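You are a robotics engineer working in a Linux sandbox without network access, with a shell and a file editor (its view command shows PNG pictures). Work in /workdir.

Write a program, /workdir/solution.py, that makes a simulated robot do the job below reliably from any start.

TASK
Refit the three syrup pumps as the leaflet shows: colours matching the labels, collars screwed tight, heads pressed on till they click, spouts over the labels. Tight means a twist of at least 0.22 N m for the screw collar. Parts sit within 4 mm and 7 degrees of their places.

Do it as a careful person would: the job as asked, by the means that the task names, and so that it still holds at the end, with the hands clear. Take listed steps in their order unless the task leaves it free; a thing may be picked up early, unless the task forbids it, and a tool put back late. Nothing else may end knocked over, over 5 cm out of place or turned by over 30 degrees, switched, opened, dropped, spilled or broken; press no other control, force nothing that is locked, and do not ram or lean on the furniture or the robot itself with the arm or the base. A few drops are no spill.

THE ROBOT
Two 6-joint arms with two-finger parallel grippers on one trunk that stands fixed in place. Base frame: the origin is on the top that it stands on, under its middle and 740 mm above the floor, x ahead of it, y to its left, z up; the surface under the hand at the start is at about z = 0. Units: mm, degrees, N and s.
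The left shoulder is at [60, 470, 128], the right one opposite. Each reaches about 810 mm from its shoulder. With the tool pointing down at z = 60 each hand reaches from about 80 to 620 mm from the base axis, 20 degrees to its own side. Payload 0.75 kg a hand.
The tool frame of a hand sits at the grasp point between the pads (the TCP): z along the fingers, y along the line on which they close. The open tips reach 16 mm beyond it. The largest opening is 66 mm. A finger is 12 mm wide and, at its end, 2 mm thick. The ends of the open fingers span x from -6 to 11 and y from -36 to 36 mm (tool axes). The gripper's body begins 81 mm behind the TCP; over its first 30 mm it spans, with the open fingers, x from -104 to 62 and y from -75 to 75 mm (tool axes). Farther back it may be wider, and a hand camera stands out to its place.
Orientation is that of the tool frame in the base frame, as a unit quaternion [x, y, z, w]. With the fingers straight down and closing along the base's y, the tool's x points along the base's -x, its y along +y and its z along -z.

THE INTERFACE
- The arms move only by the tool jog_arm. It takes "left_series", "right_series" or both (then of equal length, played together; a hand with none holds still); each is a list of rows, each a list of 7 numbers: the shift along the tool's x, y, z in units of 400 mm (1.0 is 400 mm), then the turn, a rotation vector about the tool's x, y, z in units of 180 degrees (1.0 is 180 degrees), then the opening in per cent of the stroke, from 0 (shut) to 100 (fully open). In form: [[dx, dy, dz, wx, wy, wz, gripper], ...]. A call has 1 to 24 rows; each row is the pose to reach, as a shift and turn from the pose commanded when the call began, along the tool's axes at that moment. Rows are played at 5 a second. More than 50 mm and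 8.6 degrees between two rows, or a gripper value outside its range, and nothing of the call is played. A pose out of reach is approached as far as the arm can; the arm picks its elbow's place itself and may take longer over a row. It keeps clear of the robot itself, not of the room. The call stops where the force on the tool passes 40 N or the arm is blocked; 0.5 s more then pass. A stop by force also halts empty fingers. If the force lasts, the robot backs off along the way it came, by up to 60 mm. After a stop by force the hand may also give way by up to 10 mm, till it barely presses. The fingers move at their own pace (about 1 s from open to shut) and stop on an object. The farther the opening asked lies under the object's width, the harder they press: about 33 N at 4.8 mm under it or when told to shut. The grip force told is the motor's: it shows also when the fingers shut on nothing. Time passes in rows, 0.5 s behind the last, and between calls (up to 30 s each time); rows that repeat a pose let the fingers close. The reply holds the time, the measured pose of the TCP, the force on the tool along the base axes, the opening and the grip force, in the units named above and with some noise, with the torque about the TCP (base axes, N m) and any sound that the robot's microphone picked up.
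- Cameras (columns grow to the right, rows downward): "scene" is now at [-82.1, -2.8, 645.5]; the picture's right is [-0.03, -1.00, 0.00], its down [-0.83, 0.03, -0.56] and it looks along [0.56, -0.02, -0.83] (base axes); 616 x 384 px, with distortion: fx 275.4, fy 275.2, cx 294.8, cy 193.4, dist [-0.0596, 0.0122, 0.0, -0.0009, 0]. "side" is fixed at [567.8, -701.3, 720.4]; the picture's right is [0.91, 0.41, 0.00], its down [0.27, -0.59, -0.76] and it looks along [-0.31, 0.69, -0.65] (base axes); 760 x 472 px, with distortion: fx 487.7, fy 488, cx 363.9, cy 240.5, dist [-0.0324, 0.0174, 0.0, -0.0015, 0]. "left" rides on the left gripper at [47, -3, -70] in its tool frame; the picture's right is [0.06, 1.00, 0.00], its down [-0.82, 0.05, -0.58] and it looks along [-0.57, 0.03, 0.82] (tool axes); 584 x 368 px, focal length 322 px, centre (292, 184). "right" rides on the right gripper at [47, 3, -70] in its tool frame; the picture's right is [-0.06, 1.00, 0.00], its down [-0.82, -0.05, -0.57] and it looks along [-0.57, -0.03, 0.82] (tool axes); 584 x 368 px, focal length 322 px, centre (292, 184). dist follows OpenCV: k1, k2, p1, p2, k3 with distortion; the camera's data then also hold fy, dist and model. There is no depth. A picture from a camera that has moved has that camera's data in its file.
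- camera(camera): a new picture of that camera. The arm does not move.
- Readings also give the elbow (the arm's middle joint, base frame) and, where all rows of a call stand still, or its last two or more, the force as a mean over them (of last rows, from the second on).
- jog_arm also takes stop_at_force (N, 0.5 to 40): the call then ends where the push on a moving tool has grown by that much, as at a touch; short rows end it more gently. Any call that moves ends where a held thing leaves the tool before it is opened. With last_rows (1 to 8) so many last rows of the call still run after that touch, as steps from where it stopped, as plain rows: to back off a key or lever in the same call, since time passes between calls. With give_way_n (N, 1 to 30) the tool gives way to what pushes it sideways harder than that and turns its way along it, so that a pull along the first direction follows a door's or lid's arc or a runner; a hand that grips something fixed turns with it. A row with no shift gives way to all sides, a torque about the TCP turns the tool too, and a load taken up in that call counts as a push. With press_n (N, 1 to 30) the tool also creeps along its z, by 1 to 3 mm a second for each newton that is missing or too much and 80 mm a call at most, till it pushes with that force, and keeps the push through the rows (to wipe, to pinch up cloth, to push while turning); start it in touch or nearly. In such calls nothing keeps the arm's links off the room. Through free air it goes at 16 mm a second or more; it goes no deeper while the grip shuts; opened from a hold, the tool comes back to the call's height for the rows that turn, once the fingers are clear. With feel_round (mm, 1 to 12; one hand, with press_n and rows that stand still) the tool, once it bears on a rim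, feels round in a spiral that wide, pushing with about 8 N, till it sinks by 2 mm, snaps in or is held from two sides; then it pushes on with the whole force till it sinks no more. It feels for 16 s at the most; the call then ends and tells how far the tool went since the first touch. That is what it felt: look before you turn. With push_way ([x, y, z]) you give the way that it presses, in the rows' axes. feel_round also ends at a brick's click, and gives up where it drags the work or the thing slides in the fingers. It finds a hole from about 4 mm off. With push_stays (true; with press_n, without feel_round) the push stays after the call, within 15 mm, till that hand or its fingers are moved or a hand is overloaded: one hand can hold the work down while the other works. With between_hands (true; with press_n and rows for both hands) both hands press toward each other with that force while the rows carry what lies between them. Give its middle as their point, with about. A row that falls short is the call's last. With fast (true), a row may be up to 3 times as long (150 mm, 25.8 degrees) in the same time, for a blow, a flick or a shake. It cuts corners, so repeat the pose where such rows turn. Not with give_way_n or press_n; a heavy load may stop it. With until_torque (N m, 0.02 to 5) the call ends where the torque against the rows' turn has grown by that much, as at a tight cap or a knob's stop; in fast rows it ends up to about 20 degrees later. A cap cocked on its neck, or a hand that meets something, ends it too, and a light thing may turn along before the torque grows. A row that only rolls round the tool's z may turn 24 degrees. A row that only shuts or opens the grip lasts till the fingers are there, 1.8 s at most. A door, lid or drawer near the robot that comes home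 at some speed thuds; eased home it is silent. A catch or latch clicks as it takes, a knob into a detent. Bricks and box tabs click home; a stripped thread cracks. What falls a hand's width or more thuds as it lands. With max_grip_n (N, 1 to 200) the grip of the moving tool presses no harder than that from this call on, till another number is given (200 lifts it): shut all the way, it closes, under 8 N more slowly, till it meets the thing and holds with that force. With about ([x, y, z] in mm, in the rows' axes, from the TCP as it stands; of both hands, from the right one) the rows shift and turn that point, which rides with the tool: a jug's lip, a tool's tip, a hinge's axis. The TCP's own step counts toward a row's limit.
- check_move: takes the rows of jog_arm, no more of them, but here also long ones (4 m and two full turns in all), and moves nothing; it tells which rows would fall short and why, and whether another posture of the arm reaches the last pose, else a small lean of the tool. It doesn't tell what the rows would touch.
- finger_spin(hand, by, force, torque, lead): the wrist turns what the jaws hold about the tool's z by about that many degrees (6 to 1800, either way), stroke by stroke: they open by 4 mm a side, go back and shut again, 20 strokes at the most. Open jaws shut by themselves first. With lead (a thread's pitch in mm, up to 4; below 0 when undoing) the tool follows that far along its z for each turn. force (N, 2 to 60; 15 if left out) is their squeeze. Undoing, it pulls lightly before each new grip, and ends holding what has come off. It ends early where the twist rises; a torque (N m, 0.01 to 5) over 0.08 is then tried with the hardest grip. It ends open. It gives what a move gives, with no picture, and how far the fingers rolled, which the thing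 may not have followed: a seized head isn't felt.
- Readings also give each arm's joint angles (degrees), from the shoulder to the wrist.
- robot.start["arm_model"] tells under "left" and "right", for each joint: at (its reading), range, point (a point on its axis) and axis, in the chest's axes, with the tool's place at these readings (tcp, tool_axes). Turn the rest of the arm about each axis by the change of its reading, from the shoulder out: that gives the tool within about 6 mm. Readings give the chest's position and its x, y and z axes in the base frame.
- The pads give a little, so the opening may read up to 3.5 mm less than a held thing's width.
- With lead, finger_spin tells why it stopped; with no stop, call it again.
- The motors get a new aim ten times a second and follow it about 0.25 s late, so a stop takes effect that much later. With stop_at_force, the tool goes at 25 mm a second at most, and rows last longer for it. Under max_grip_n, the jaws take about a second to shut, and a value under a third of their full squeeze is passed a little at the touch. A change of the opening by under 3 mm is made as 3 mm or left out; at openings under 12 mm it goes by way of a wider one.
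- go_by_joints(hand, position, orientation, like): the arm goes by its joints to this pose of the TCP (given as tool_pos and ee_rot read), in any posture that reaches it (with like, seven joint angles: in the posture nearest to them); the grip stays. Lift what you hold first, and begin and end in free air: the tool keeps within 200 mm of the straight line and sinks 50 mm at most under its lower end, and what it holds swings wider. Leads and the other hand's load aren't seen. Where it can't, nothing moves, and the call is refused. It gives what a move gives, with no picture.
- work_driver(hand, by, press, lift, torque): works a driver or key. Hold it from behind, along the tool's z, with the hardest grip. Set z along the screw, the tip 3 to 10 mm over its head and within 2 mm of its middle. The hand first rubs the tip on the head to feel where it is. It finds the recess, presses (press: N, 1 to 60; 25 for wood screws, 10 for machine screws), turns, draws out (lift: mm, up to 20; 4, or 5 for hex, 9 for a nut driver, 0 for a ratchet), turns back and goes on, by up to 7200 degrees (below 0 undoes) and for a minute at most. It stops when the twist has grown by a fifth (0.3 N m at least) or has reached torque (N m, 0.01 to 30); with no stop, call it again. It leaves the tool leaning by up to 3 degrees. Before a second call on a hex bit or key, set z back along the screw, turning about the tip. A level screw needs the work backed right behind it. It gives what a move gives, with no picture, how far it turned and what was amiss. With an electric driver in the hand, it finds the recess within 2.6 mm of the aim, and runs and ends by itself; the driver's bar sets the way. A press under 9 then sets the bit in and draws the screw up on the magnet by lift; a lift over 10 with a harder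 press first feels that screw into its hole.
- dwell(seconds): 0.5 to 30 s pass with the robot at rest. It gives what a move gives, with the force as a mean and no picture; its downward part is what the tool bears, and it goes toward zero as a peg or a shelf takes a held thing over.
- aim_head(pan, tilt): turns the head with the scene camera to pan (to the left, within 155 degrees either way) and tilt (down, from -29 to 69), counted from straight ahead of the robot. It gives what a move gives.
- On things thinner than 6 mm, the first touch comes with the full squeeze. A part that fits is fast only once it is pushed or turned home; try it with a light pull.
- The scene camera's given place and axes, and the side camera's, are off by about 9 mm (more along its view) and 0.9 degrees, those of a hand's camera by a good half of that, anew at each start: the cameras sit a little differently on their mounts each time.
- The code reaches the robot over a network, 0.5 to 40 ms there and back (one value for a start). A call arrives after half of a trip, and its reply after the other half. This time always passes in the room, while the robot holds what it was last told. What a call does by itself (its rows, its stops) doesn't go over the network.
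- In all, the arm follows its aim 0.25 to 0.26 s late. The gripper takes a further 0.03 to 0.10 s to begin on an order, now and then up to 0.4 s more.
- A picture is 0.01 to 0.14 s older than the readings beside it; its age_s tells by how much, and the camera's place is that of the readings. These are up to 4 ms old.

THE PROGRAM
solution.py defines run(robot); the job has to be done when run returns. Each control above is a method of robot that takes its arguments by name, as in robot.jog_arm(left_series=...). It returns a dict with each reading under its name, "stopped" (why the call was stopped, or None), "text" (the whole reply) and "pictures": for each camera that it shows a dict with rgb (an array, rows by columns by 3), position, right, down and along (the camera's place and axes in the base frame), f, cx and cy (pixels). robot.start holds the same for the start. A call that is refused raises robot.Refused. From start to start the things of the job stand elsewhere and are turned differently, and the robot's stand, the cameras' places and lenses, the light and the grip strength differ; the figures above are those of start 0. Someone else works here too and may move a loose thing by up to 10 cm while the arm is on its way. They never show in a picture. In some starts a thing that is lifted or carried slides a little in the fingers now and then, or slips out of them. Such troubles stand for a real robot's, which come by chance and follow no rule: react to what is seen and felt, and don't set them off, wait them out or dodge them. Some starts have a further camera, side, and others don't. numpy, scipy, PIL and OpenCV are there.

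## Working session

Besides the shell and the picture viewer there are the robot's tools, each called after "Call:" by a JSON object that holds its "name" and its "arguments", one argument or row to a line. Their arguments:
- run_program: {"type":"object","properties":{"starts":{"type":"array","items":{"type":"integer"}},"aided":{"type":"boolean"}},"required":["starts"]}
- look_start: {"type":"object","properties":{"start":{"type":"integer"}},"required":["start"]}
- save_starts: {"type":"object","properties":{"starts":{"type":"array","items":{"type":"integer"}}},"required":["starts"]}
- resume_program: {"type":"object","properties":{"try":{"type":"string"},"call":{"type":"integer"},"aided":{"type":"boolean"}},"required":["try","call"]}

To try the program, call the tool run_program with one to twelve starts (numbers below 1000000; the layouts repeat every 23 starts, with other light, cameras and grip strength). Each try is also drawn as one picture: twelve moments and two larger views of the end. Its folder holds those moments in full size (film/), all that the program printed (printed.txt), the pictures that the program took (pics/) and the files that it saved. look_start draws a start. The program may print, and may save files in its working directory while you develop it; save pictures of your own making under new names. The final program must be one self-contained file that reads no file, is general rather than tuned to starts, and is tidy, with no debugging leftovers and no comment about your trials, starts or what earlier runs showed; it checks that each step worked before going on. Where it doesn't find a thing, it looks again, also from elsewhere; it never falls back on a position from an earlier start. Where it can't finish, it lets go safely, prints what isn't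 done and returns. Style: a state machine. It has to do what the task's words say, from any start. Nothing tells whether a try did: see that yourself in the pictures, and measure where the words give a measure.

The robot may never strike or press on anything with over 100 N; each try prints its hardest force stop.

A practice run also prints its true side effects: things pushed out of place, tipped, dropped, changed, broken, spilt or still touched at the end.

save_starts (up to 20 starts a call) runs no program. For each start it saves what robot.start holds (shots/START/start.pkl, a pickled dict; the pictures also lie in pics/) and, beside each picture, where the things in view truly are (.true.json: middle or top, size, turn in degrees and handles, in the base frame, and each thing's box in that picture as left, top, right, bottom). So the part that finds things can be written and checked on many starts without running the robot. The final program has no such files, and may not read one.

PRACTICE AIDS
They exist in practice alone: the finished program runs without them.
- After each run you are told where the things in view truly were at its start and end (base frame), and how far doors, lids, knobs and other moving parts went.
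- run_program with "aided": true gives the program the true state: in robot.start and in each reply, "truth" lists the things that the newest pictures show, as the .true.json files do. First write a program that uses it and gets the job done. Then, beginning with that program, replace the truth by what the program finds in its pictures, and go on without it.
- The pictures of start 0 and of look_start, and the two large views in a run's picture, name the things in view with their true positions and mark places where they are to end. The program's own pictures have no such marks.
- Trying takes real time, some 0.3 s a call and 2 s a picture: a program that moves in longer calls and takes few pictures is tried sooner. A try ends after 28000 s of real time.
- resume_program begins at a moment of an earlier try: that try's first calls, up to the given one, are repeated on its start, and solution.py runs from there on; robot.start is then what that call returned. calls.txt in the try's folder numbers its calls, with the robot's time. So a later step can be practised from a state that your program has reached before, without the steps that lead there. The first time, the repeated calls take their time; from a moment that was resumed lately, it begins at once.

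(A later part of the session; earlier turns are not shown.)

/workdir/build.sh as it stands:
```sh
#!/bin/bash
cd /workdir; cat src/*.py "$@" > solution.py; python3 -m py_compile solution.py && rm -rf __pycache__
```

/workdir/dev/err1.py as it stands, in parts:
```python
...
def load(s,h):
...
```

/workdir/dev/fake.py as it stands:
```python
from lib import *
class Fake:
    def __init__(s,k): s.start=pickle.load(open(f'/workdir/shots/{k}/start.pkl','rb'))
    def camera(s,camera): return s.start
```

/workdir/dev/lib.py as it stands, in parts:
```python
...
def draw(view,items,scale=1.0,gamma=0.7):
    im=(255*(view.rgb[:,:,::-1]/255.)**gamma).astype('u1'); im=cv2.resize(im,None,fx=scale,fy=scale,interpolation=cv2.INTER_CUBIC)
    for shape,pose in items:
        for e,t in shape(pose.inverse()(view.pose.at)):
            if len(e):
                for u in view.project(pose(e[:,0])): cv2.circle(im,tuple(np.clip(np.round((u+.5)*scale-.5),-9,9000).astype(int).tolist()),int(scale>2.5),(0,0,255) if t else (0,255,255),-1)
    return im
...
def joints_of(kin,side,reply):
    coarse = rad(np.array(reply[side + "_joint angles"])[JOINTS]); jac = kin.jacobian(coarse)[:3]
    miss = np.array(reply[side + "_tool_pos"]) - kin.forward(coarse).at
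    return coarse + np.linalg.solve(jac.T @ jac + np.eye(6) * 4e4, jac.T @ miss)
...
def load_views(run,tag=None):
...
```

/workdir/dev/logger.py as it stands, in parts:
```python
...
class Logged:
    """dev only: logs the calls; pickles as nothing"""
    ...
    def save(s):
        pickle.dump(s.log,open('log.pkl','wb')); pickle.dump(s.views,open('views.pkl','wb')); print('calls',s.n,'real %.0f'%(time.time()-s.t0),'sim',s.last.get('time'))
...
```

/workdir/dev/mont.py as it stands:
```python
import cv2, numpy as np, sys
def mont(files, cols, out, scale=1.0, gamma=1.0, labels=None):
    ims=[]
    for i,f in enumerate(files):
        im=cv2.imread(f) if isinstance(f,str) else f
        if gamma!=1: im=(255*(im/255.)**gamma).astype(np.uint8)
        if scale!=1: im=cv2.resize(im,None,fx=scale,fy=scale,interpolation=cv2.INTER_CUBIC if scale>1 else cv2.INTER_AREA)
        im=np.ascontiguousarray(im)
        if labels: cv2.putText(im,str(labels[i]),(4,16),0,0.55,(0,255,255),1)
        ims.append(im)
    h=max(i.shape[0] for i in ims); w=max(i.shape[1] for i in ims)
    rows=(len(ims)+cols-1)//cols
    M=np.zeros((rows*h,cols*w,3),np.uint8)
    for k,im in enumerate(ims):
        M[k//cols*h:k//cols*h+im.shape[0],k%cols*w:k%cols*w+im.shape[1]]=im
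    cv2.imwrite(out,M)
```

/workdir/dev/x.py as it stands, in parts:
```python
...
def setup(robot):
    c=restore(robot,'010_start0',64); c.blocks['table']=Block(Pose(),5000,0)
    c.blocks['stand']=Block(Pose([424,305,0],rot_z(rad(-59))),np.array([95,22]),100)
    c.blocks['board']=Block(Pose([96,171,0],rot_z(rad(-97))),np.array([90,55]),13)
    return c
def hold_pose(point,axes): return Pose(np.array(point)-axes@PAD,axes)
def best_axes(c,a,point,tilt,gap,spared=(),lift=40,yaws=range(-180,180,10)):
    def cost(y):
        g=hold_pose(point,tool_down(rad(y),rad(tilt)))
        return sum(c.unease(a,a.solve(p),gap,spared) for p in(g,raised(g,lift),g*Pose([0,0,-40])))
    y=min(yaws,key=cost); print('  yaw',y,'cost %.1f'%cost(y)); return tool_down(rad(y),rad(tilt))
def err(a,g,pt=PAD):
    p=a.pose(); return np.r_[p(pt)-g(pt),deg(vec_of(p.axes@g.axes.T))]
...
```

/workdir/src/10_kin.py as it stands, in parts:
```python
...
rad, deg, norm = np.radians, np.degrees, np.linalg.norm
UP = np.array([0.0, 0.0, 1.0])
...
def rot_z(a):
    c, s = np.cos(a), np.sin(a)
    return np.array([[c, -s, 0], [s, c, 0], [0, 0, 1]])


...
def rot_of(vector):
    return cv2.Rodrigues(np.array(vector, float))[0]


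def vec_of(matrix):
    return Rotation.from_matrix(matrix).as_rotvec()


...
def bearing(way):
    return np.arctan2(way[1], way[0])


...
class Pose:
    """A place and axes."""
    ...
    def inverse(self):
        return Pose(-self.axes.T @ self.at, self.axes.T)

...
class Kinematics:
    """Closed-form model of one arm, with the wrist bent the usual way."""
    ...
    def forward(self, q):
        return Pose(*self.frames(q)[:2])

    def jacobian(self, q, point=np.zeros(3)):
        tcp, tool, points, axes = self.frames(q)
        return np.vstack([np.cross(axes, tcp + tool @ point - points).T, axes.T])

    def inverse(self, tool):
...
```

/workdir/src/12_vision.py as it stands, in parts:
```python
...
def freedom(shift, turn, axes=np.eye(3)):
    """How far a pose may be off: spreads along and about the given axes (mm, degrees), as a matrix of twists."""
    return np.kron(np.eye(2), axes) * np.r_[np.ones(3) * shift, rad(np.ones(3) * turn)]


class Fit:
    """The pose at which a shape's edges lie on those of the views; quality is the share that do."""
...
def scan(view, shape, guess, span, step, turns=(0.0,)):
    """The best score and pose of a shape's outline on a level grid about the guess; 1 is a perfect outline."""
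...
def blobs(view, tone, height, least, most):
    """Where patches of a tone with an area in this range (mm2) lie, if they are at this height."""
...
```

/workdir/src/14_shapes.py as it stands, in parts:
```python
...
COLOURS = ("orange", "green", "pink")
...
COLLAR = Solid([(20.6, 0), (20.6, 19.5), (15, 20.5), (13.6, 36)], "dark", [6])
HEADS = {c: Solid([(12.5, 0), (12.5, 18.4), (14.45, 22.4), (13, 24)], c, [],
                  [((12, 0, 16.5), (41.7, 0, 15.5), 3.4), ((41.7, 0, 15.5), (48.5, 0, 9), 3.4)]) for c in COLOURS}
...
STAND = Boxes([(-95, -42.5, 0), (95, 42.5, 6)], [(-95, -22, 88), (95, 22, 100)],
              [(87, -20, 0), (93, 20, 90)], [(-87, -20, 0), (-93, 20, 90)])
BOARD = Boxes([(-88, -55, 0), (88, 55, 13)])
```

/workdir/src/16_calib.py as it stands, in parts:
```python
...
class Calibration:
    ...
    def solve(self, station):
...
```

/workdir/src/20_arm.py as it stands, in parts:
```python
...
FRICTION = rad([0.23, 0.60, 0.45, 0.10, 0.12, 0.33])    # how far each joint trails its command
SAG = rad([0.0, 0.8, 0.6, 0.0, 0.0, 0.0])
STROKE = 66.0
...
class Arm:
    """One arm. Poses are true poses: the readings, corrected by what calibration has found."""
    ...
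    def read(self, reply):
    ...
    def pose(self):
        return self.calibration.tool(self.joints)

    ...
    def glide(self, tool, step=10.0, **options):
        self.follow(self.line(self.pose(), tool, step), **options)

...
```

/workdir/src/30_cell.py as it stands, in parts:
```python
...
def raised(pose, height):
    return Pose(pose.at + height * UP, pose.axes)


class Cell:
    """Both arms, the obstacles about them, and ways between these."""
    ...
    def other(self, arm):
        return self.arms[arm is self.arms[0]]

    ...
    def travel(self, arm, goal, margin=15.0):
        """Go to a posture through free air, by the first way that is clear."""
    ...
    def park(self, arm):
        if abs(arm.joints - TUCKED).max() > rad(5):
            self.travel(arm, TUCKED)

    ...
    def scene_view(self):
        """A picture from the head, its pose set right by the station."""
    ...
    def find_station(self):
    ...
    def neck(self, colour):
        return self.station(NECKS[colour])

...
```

View /workdir/dev/m1.png

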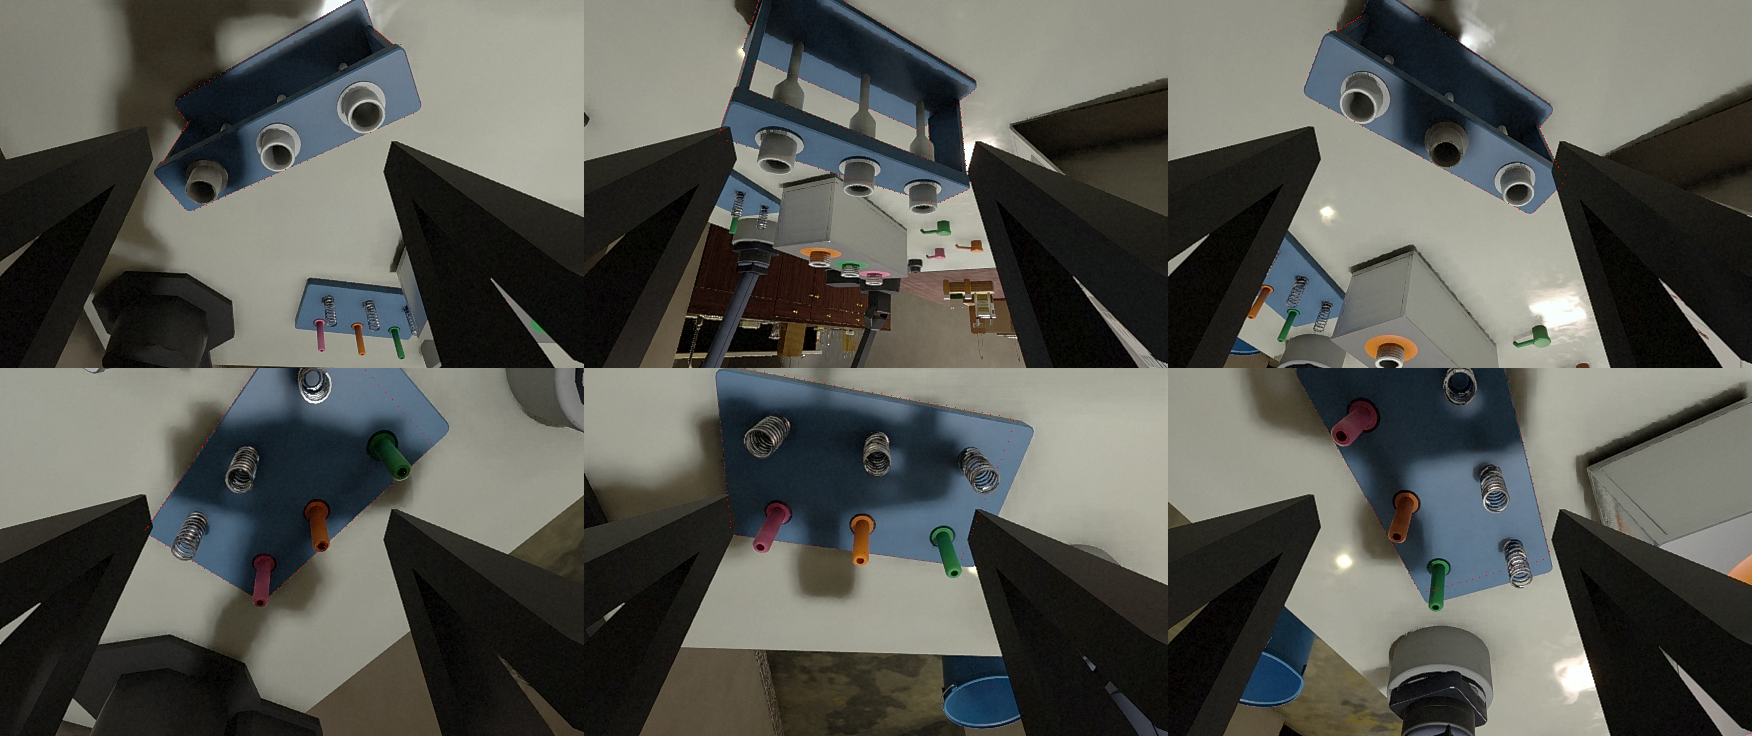

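```bash
cd /workdir && sed -i 's/^BOARD = .*/BOARD = Boxes([(-95, -55, 0), (95, 55, 13)])/; s/^STAND = .*/STAND = Boxes([(-95, -42, 0), (95, 42, 6)], [(-94.5, -21.5, 88.5), (94.5, 21.5, 100)],/' src/14_shapes.py && cd dev && cat > v3.py <<'E'
from fake import *
ims=[]
for k in range(int(sys.argv[1]),int(sys.argv[2])):
    r=Fake(k); c=Cell(r); c.find_station(); v=c.scene_view(); T=json.load(open(f'../shots/{k}/pics/000_scene.true.json'))['things']
    t0=time.time(); items=[]; s=f'{k}: '
    for nm,shape,h in(('stand',STAND,55),('board',BOARD,13)):
        F=sorted([scan(v,shape,Pose(p),50,5,rad(np.arange(0,180,6))) for p in blobs(v,'blue',h,2500,60000)],key=lambda f:-f[0])
        s+=nm+' '+' '.join('%.2f'%f[0] for f in F)+' '
        if F:
            f=Fit([v],shape,F[0][1],freedom((5,5,0),(0,0,4)),(3,2)); items.append((shape,f.pose))
            for t in T:
                if nm in t['name']: s+=str(np.round(f.pose.at[:2]-t['centre'][:2]))+' %.0f '%((deg(bearing(f.pose.axes[:,0]))-t['yaw']+90)%180-90)
    for nm,shape,h,lo,hi in[('collar',COLLAR,18,600,4000)]+[(col+' pump head',HEADS[col],12,150,2500) for col in COLOURS]:
        F=sorted([scan(v,shape,Pose(p),14,2,rad(np.arange(0,360,20)) if 'head' in nm else (0,)) for p in blobs(v,shape.tone,h,lo,hi)],key=lambda f:-f[0])
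        s+='| '+nm[:6]+' '
        for sc,p in F:
            d=min([norm(p([18*('head' in nm),0,0])[:2]-t['centre'][:2]) for t in T if nm in t['name']],default=999)
            s+='%.2f%s '%(sc,'(%d)'%d if d<30 else '')
            if sc>.3: items.append((shape,p))
    print(s,'%.1fs'%(time.time()-t0)); ims.append(draw(v,items))
mont(ims[:12],3,'m1.png')
E
python3 v3.py 0 23
```

```text
0: stand 0.66 0.63 0.48 [-17.   7.] -0 board 0.94 0.58 0.51 | collar 0.63(11) 0.61(11) 0.57(9) 0.14 | orange 0.64(13) 0.41 0.38 0.20 | green  0.70(13) 0.43 0.42 | pink p 0.72(13) 0.36 0.32 0.32 0.31 0.30 0.29 0.29 0.29 0.28 0.27 0.26 0.25 0.25 0.25 0.24 0.23 0.22 0.22 0.20 0.20 0.20 0.20 0.19 0.19 0.18 0.17 0.14 0.13  3.7s
1: stand 0.74 0.70 0.40 [ 9. -1.] -0 board 0.62 0.60 0.47 | collar 0.70(4) 0.66(7) 0.58(6) 0.04 0.03 0.01 | orange 0.68(7) 0.37 0.36 0.31 | green  0.57(6) 0.39 0.22 | pink p 0.78(6) 0.32 0.30 0.28 0.26  1.7s
2: stand 0.80 0.46 [-5.  8.] -1 board 0.77 0.71 | collar 0.69(11) 0.63(9) 0.22 0.15 0.04 | orange 0.72(9) 0.38 0.36 0.29 0.23 0.15 | green  0.75(11) 0.29 0.22 0.22 | pink p 0.68(17) 0.40 0.32 0.29 0.28  1.7s
3: stand 0.65 0.35 board 0.57 0.47 | collar 0.79(19) 0.76(19) 0.58(17) 0.56 0.31 0.07 | orange 0.69(18) 0.48 0.41 0.40 0.40 0.29 0.28 0.28 0.24 0.23 0.21 0.18 0.16 | green  0.77(18) 0.41 0.39 0.27 0.23 | pink p 0.71(19) 0.34 0.29 0.28 0.27  2.4s
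4: stand 0.62 0.56 [-4.  8.] 0 board 0.75 0.50 | collar 0.65(3) 0.60(4) 0.51(4) | orange 0.66(6) 0.38 0.35 0.29 0.28 | green  0.71(6) 0.26 0.23 | pink p 0.80(5) 0.35 0.35 0.27 0.25  1.6s
5: stand 0.60 0.49 0.21 [0. 1.] -0 board 0.67 0.35 0.17 | collar 0.70(8) 0.66(9) 0.57(7) 0.05 0.04 | orange 0.79(11) 0.41 0.34 0.29 0.23 0.19 0.15 | green  0.78(8) 0.28 0.24 0.21 | pink p 0.86(11) 0.31 0.31 0.29 0.28  2.0s
6: stand 0.66 0.49 board 0.74 0.61 | collar 0.73(28) 0.69(25) 0.56(29) 0.42 0.33 0.18 0.08 | orange 0.66(29) 0.38 0.34 0.25 0.17 | green  0.65(24) 0.25 0.23 0.19 | pink p 0.78(22) 0.35 0.25 0.25  1.5s
7: stand 0.71 0.46 board 0.91 0.53 | collar 0.82(9) 0.66(10) 0.61(10) 0.44 0.34 0.21 0.08 0.07 0.04 | orange 0.69(11) 0.63 0.31 0.30 0.18 | green  0.60(12) 0.27 0.24 0.21 | pink p 0.83(7) 0.31 0.29 0.29 0.26 0.24 0.22 0.21 0.19 0.15 0.15  2.1s
8: stand 0.75 0.42 [7. 2.] -0 board 0.61 0.43 | collar 0.69(9) 0.57(9) 0.52 0.06 | orange 0.65(7) 0.47 0.39 0.38 0.34 0.19 | green  0.63(9) 0.43 0.37 0.35 | pink p 0.70(8) 0.37 0.33 0.29 0.28 0.26  1.9s
9: stand 0.78 0.54 [-20.  10.] 1 board 0.80 0.64 | collar 0.71(13) 0.64(12) 0.58(14) 0.27 0.17 0.15 | orange 0.63(16) 0.33 0.33 0.30 0.18 0.17 0.13 | green  0.71(14) 0.38 0.36 0.34 0.19 | pink p 0.74(15) 0.33 0.32 0.26 0.25  1.9s
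10: stand 0.80 0.50 board 0.71 0.64 | collar 0.69(5) 0.58(5) 0.54(4) 0.40 0.37 0.14 0.04 | orange 0.63 0.57(14) 0.37 0.33 0.33 | green  0.65(6) 0.40 0.39 0.27 | pink p 0.78(6) 0.35 0.35 0.23 0.19  1.6s
11: stand 0.75 0.58 board 0.81 0.58 | collar 0.75(7) 0.74(8) 0.70(7) 0.44 0.16 0.07 0.03 | orange 0.69(3) 0.40 0.37 0.30 | green  0.80(4) 0.27 0.21 0.18 | pink p 0.82(5) 0.34 0.30 0.30 0.28  1.5s
12: stand 0.85 0.56 board 0.91 0.47 | collar 0.73(11) 0.65(13) 0.56(12) 0.39 0.20 0.13 | orange 0.73(13) 0.70 0.37 0.36 0.33 0.26 0.23 | green  0.86(12) 0.27 0.22 0.19 | pink p 0.85(14) 0.28 0.26 0.24  1.8s
13: stand 0.74 0.47 board 0.75 0.48 | collar 0.66(3) 0.65(4) 0.52(6) 0.51 0.30 0.11 0.09 0.07 | orange 0.75(3) 0.48 0.39 0.38 0.30 | green  0.67(5) 0.43 0.41 0.31 0.20 | pink p 0.67(4) 0.34 0.29 0.28 0.25  1.8s
14: stand 0.77 0.50 board 0.87 0.52 | collar 0.77(3) 0.74(2) 0.61(1) 0.13 | orange 0.67(4) 0.40 0.37 0.21 0.17 | green  0.71(2) 0.21 0.20 | pink p 0.91(1) 0.35 0.30 0.26 0.25  1.6s
15: stand 0.68 0.43 0.23 [-13.  -3.] -0 board 0.73 0.42 0.19 | collar 0.74(12) 0.55 0.53(13) 0.52 0.31 0.27 0.13 0.08 0.07 0.07 | orange 0.54(10) 0.37 0.32 0.28 0.28 0.24 | green  0.64(13) 0.28 0.22 | pink p 0.61(17) 0.29  1.7s
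16: stand 0.72 0.41 [-7. 12.] -1 board 0.80 0.49 | collar 0.78(13) 0.68(14) 0.63(14) 0.23 0.21 0.08 0.02 | orange 0.64(15) 0.39 0.37 0.33 0.26 0.23 0.22 0.22 0.19 0.16 0.14 | green  0.93(13) 0.31 0.20 0.20 | pink p 0.71(13) 0.39 0.30 0.25 0.24  2.2s
17: stand 0.70 0.56 [-3. -1.] -1 board 0.84 0.41 | collar 0.76(5) 0.73(5) 0.68(4) 0.04 0.02 | orange 0.68(8) 0.37 0.36 0.30 0.22 0.20 0.20 0.17 0.17 0.16 0.15 0.15 0.13 0.13 | green  0.66(7) 0.28 0.24 0.23 | pink p 0.80(4) 0.35 0.32 0.29 0.28  2.5s
18: stand 0.70 0.45 board 0.67 0.51 | collar 0.64(11) 0.60 0.57(6) 0.57(11) 0.45 0.43 0.37 0.27 0.18 0.06 | orange 0.66(10) 0.53 0.41 0.41 0.39 0.37 0.33 0.17 | green  0.67(4) 0.47 0.39 0.32 0.19 | pink p 0.73(7) 0.32 0.30 0.28 0.27 0.23 0.17  2.3s
19: stand 0.74 0.47 [-24.  -8.] -0 board 0.71 0.43 | collar 0.72(23) 0.72(24) 0.69(23) 0.19 0.11 0.04 | orange 0.63 0.38 0.38 0.28 0.15 | green  0.82(23) 0.29 0.21 | pink p 0.78(23) 0.32 0.32 0.29  1.5s
20: stand 0.68 0.50 [-1. -3.] 1 board 0.89 0.59 | collar 0.71(4) 0.60(1) 0.58(2) 0.21 0.06 0.03 | orange 0.60(11) 0.36 0.35 0.27 0.21 0.20 | green  0.68(2) 0.39 0.38 0.23 0.17 | pink p 0.81(3) 0.30 0.29 0.27  1.7s
21: stand 0.61 0.42 0.21 [2. 2.] -1 board 0.75 0.48 0.19 | collar 0.68(4) 0.68(3) 0.62(2) 0.07 0.07 0.06 0.03 0.02 | orange 0.84(4) 0.33 0.32 0.30 0.28 0.21 0.13 | green  0.65(8) 0.31 0.28 0.22 | pink p 0.75(2) 0.35 0.30 0.29 0.27  2.0s
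22: stand 0.81 0.43 0.42 0.33 board 0.76 0.51 0.44 0.37 | collar 0.75(13) 0.71(13) 0.67(11) 0.28 0.05 0.03 0.03 | orange 0.70 0.50 0.44(14) 0.38 0.38 0.33 | green  0.60(14) 0.31 0.23 | pink p 0.87(11) 0.33 0.30 0.19  2.0s
```

View /workdir/dev/m1.png

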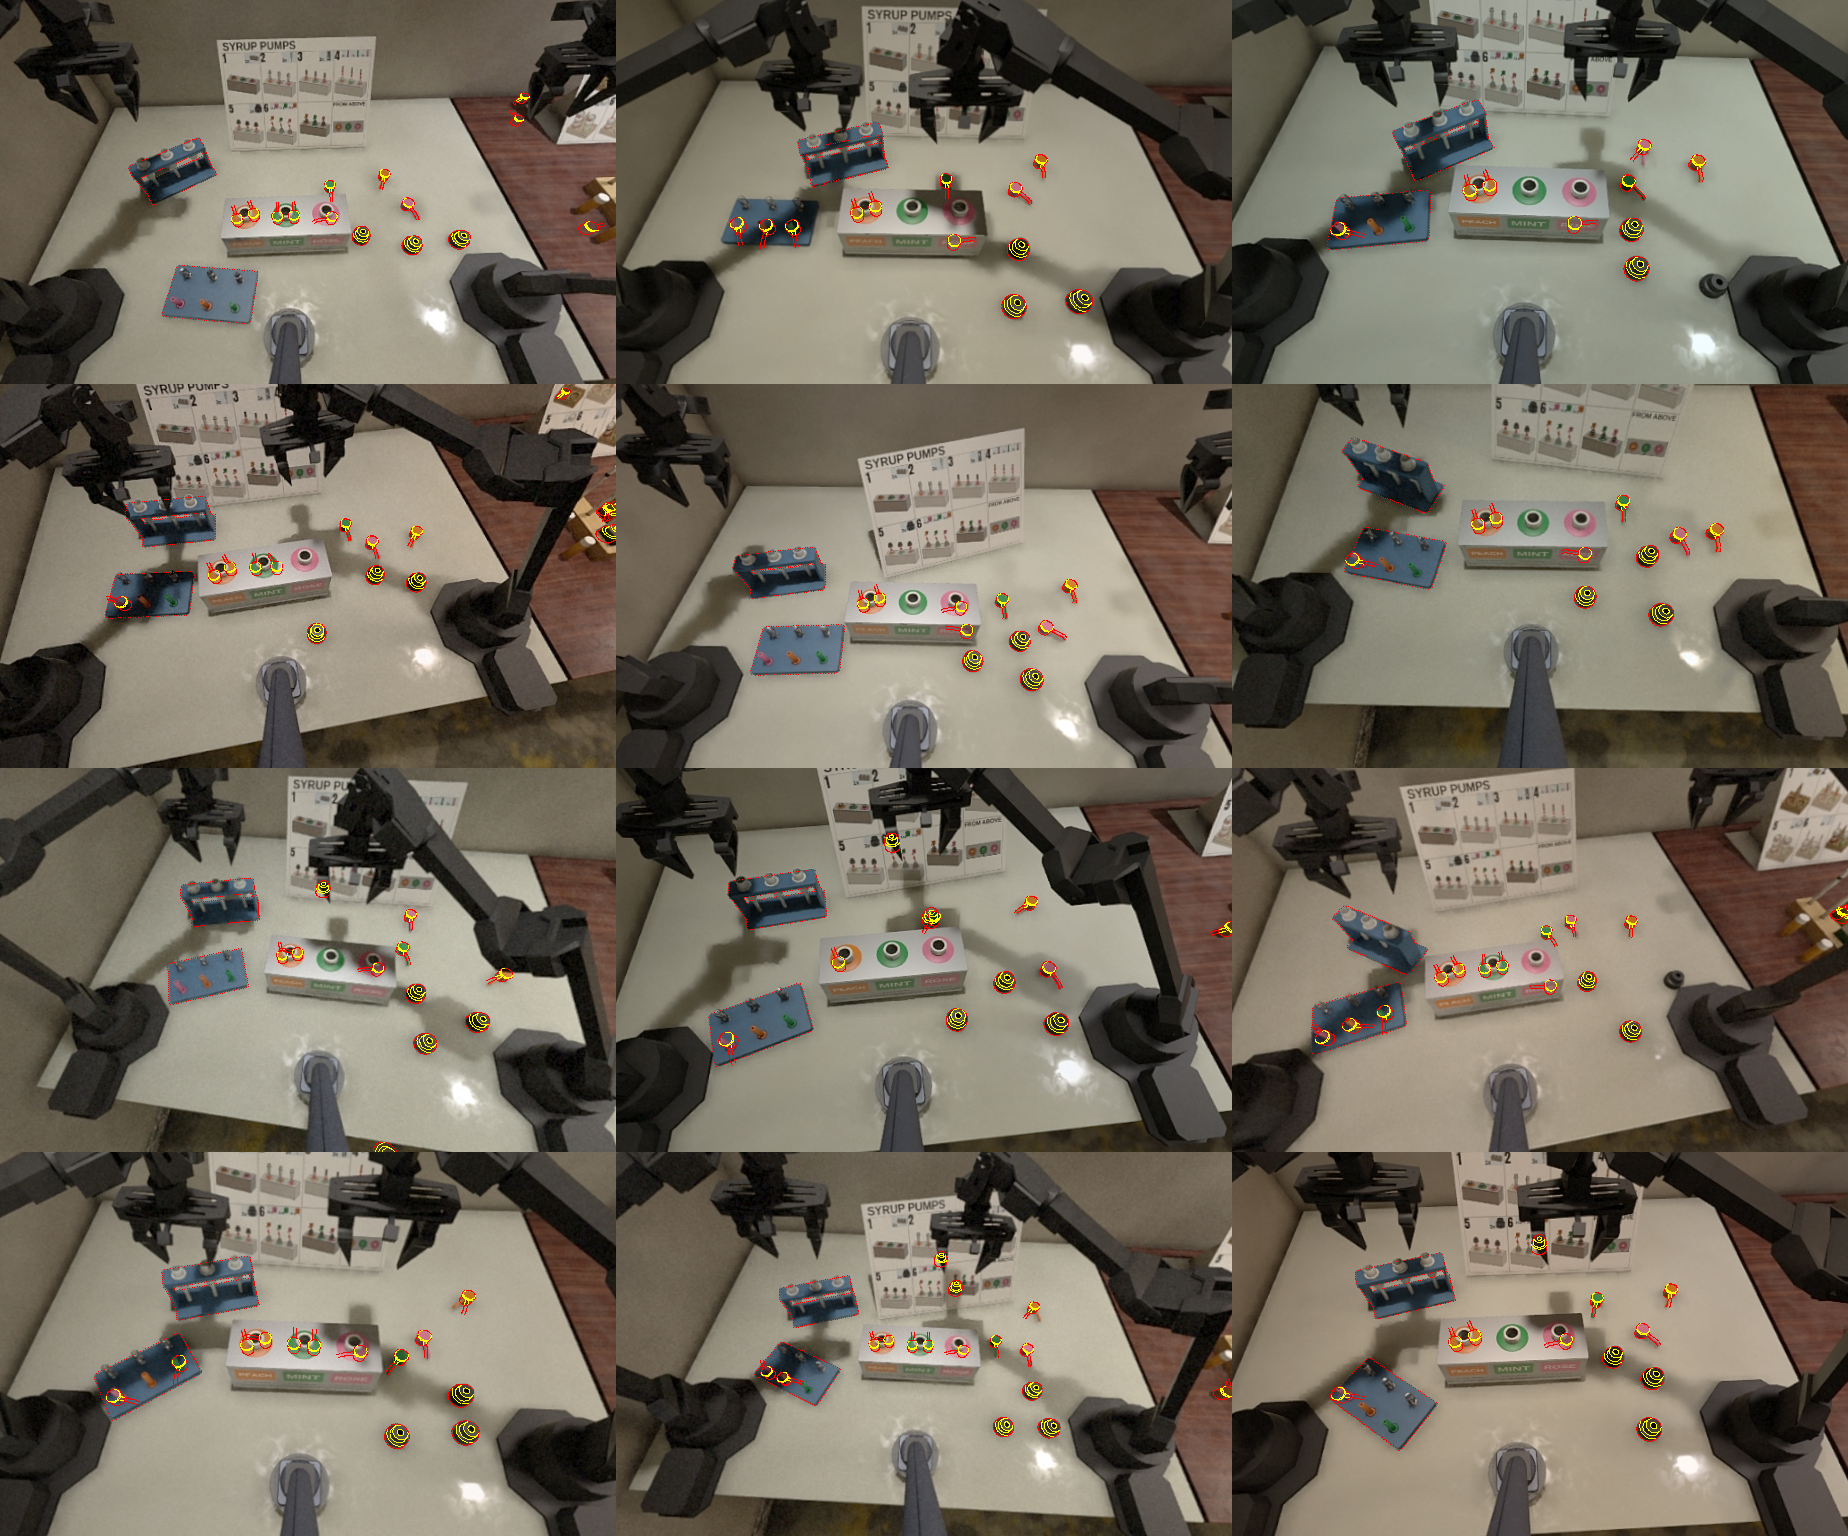

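```bash
cd /workdir/dev && cat > v4.py <<'E'
from lib import *
V=load_views('012_start0','hover')+load_views('015_start0','hover')+load_views('016_start0','hover')+load_views('016_start0','press')[:1]
mont([draw(v,[]) for v in V],3,'m1.png',labels=[v.n for v in V])
V=load_views('012_start0','after')+load_views('015_start0','after')+load_views('016_start0','after')
mont([draw(v,[]) for v in V],3,'m2.png',labels=[v.n for v in V])
E
python3 v4.py
```

```text
(no output)
```

View /workdir/dev/m1.png

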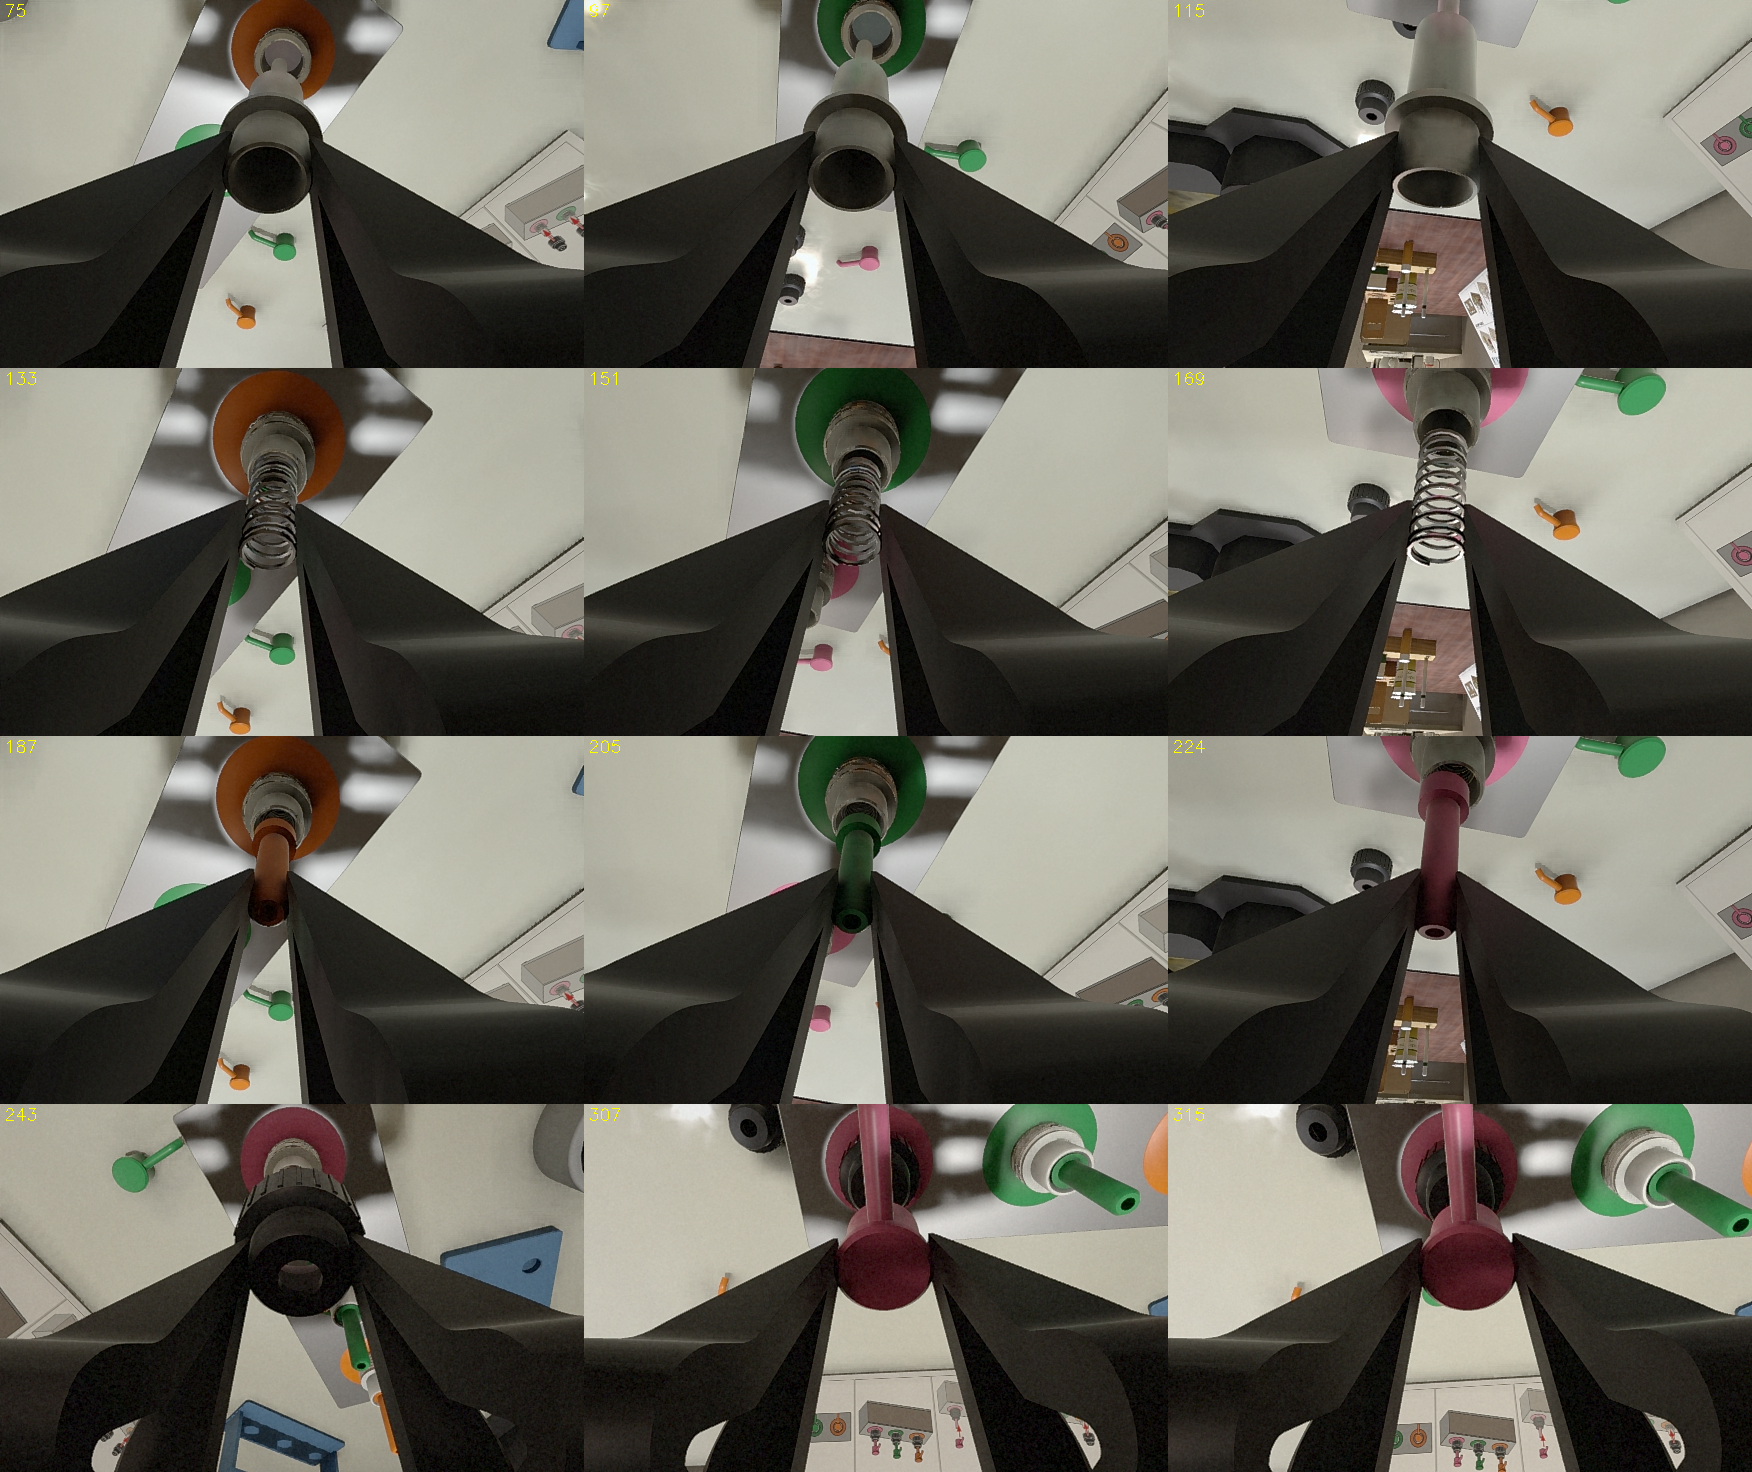

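View /workdir/dev/m2.png

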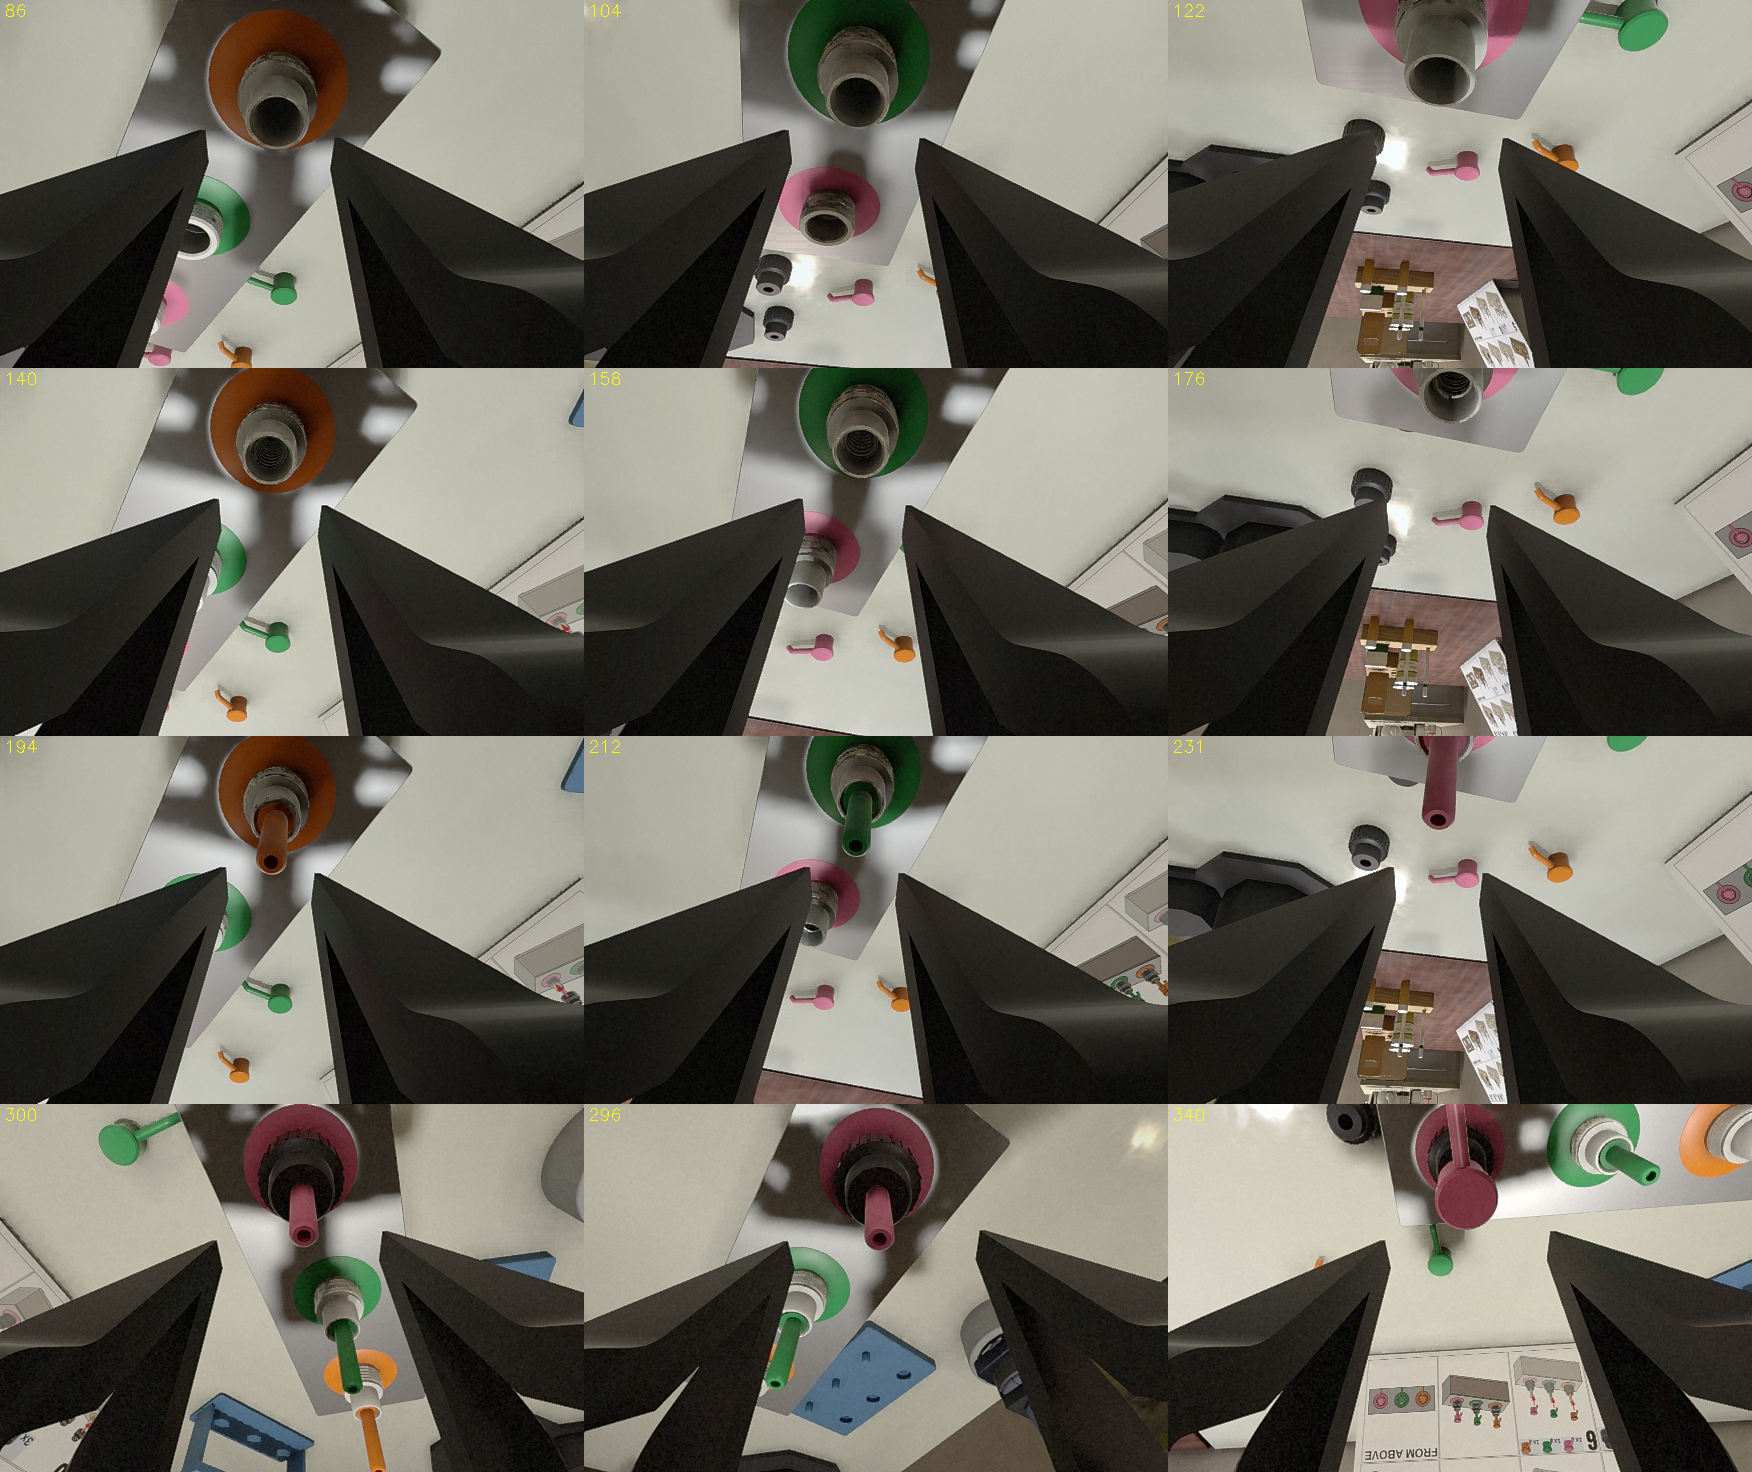

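```bash
cd /workdir/dev && cat > k1.py <<'E'
from fake import *
kin=Kinematics(Fake(0).start,'right')
def series(run,lo,hi):
    L=[e for e in pickle.load(open(f'../runs/{run}/log.pkl','rb')) if lo<=e[0]<=hi and e[1]=='jog_arm']
    out=[]; cmd=None
    for n,_,kw,r in L:
        q=joints_of(kin,'right',r)
        if cmd is None: cmd=kin.forward(q)
        else:
            row=np.array(kw['right_series'][-1]); cmd=cmd*Pose(row[:3]*400,rot_of(row[3:6]*np.pi))
        F=np.array(r.get('right_mean force',r['right_wrist_force'])); T=np.array(r['right_torque'])
        J=kin.jacobian(q); tau=J[:3].T@F/1000+J[3:].T@T
        out.append(np.r_[deg(q-kin.inverse(cmd)),tau])
    return np.array(out)
for a in(('015_start0',273,297),('016_start0',311,332)):
    D=series(*a); print(D[::2])
    for j in range(5):
        p=np.polyfit(D[:,6+j],D[:,j],1); print(j+1,'deg/Nm %.3f'%p[0],'range %.1f'%np.ptp(D[:,6+j]),'res %.2f'%np.std(D[:,j]-np.polyval(p,D[:,6+j])))
E
python3 k1.py
```

```text
[[ 0.   -0.    0.    0.   -0.    0.    0.28 -0.14 -0.34  0.05 -0.21 -0.19]
 [ 0.05  0.01 -0.01 -0.23  0.09 -0.2   0.15  0.04  0.13 -0.04  0.07 -0.34]
 [ 0.05  0.03 -0.03 -0.32  0.24 -0.1   0.17  0.04  0.32 -0.12  0.25 -0.37]
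 [ 0.06  0.06 -0.06 -0.52  0.4  -0.2  -0.08 -1.45 -0.16 -0.27  0.7  -0.4 ]
 [ 0.01  0.04 -0.04 -0.6   0.62  0.3  -0.47 -0.66  0.86 -0.32  1.   -0.08]
 [-0.02  0.01 -0.01 -0.61  0.89  0.1  -0.39 -1.92  0.48 -0.3   1.46 -0.2 ]
 [-0.11  0.01  0.01 -0.5   1.1  -0.2  -0.35 -1.38  1.03 -0.42  1.52 -0.28]
 [-0.19 -0.    0.04 -0.54  1.33 -0.1  -0.15 -1.39  1.15 -0.4   1.61 -0.35]
 [-0.24 -0.28  0.51 -0.52  1.29  0.4  -0.46 -2.16  1.05 -0.21  2.15 -0.16]
 [-0.23 -0.27  0.53 -0.62  1.81  0.5  -0.48 -2.2   2.75 -0.3   3.29 -0.08]
 [-0.25 -0.29  0.52 -0.52  2.11  0.2  -0.28 -2.29  3.24 -0.31  3.69 -0.24]
 [-0.35 -0.51  0.81 -0.62  2.21  1.1  -0.75 -3.07  3.03 -0.39  3.98  0.18]
 [-0.39 -0.5   0.81 -0.49  2.31 -0.1  -0.64 -3.08  3.23 -0.51  4.12 -0.18]]
1 deg/Nm 0.415 range 1.0 res 0.09
2 deg/Nm 0.152 range 3.2 res 0.11
3 deg/Nm 0.239 range 3.7 res 0.14
4 deg/Nm 0.862 range 0.6 res 0.11
5 deg/Nm 0.530 range 4.4 res 0.13
[[  0.     0.     0.     0.     0.     0.     0.    -2.14  -1.68   0.03  -0.09   0.03]
 [ -0.05  -0.47   0.01   0.02  -0.14  -0.1   -0.02  -4.62  -3.47   0.04  -0.08   0.04]
 [ -0.1   -0.48  -0.27   0.31  -0.06  -0.86  -0.24  -5.68  -3.85  -0.03   0.19   0.01]
 [ -0.62  -0.96  -0.6    0.32   0.25  -0.56  -0.12  -7.14  -4.73   0.03   0.35  -0.03]
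 [ -0.58  -1.39  -0.98   0.33   0.09  -0.    -0.19  -9.51  -6.48   0.07   0.33   0.03]
 [ -0.52  -1.9   -0.87   0.31  -0.43  -0.    -0.01 -10.1   -7.36   0.13  -0.12   0.02]
 [ -0.61  -1.47  -0.54   0.22  -0.03  -1.07  -0.52  -8.46  -5.57  -0.14   0.41   0.01]
 [ -0.59  -1.65  -0.67   0.23   0.06  -0.57  -0.46  -8.96  -5.89  -0.18   0.4   -0.01]
 [ -0.61  -0.75  -0.53   0.22   0.07  -1.07  -0.28  -6.8   -4.45  -0.02   0.27  -0.02]]
1 deg/Nm 0.987 range 0.5 res 0.20
2 deg/Nm 0.252 range 8.1 res 0.17
3 deg/Nm 0.206 range 5.7 res 0.19
4 deg/Nm 0.079 range 0.3 res 0.11
5 deg/Nm 0.668 range 0.8 res 0.12
```

```bash
cd /workdir
cat > dev/t9.py <<'E'
def mkplay(policy):
    def play(self, path, loaded=False, **options):
        into = self.kin.forward(self.joints + self.lead - SAG).inverse()
        rows, last, lead = [], self.joints, self.lead
        for q in path:
            lead = np.where(abs(q - last) > rad(0.01), FRICTION * np.sign(q - last), lead)
            step = into * self.kin.forward(q + lead - SAG)
            rows.append([*(step.at / 400), *(vec_of(step.axes) / np.pi), 100 * self.opening / STROKE]); last = q
        before = self.joints
        self.read(self.robot.jog_arm(**{self.side + "_series": np.array(rows).tolist()}, **options))
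        cl=np.clip(last + lead - self.joints, -FRICTION, FRICTION)
        if policy==0: self.lead = np.where(abs(self.joints - before) > rad(3), lead, cl)
        else: self.lead = np.where((self.joints - before)*np.sign(lead) > rad(0.12), lead, cl)
        return self.reply["stopped"]
    return play
def run(robot):
    robot=Logged(robot)
    try:
        c=setup(robot); L,R=c.arms; rng=np.random.default_rng(1); E={0:[],1:[]}
        for k in range(16):
            a=c.arms[k//8]; c.park(c.other(a)); col=COLOURS[k%3]; far=col==('pink' if a is L else 'orange')
            ax=best_axes(c,a,c.neck(col)+190*UP,25 if far else rng.choice([0,10]),30,yaws=rng.choice(np.arange(-180,180,10),8))
            g=hold_pose(c.neck(col)+190*UP,ax)
            for pol in (k%2,1-k%2):
                Arm.play=mkplay(pol); a.opening=30
                c.park(a) if pol==k%2 else c.travel(a,a.solve(raised(g,40))+[.3,-.2,-.1,0,.2,.3])
                off=rot_z(rng.uniform(0,6.3))@[50,0,0]; q=a.solve(Pose(g.at+off+25*UP,ax))
                c.travel(a,q if q is not None else a.solve(raised(g,60))); e=[]
                for z,st in((16,10),(9,4),(3,4),(-4,4)):
                    a.glide(raised(g,z),st); e.append(err(a,raised(g,z))[:3])
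                E[pol].append(e); print(k,pol,np.round(np.ravel(e),1))
        for p in E:
            e=np.array(E[p]); print(p,'lateral rms',np.sqrt((e[...,:2]**2).sum(2).mean(0)),'max',norm(e[...,:2],axis=2).max(0),'z rms',np.sqrt((e[...,2]**2).mean(0)))
    except Exception: traceback.print_exc()
    finally: robot.save()
E
./build.sh dev/logger.py dev/x.py dev/t9.py; grep -E "found|near" runs/012_start0/printed.txt
```

```text
  found 0.85 0.73 [389.65 357.38  13.08]
  near 0.69 [389.64 357.33  13.42]
  found 0.78 0.67 [420.11 305.74  13.64]
  near 0.63 [420.22 305.91  13.82]
  found 0.73 0.68 [450.4  255.25  14.06]
  near 0.72 [450.64 255.07  13.49]
  found 0.64 0.65 [129.72 229.2   13.39]
  near 0.60 [129.74 229.17  12.68]
  found 0.84 0.72 [123.6  166.75  14.44]
  near 0.62 [123.44 167.2   15.43]
  found 0.80 0.79 [117.63 108.02  13.19]
  near 0.70 [117.52 108.37  13.69]
  found 0.82 0.83 [ 64.49 174.27   7.92]
  near 0.81 [ 64.48 174.42   7.72]
  found 0.77 0.76 [ 58.22 114.46   6.83]
  near 0.75 [ 58.17 114.69   7.3 ]
  found 0.79 0.73 [ 71.58 233.39   6.35]
  near 0.73 [ 71.46 233.55   6.26]
```

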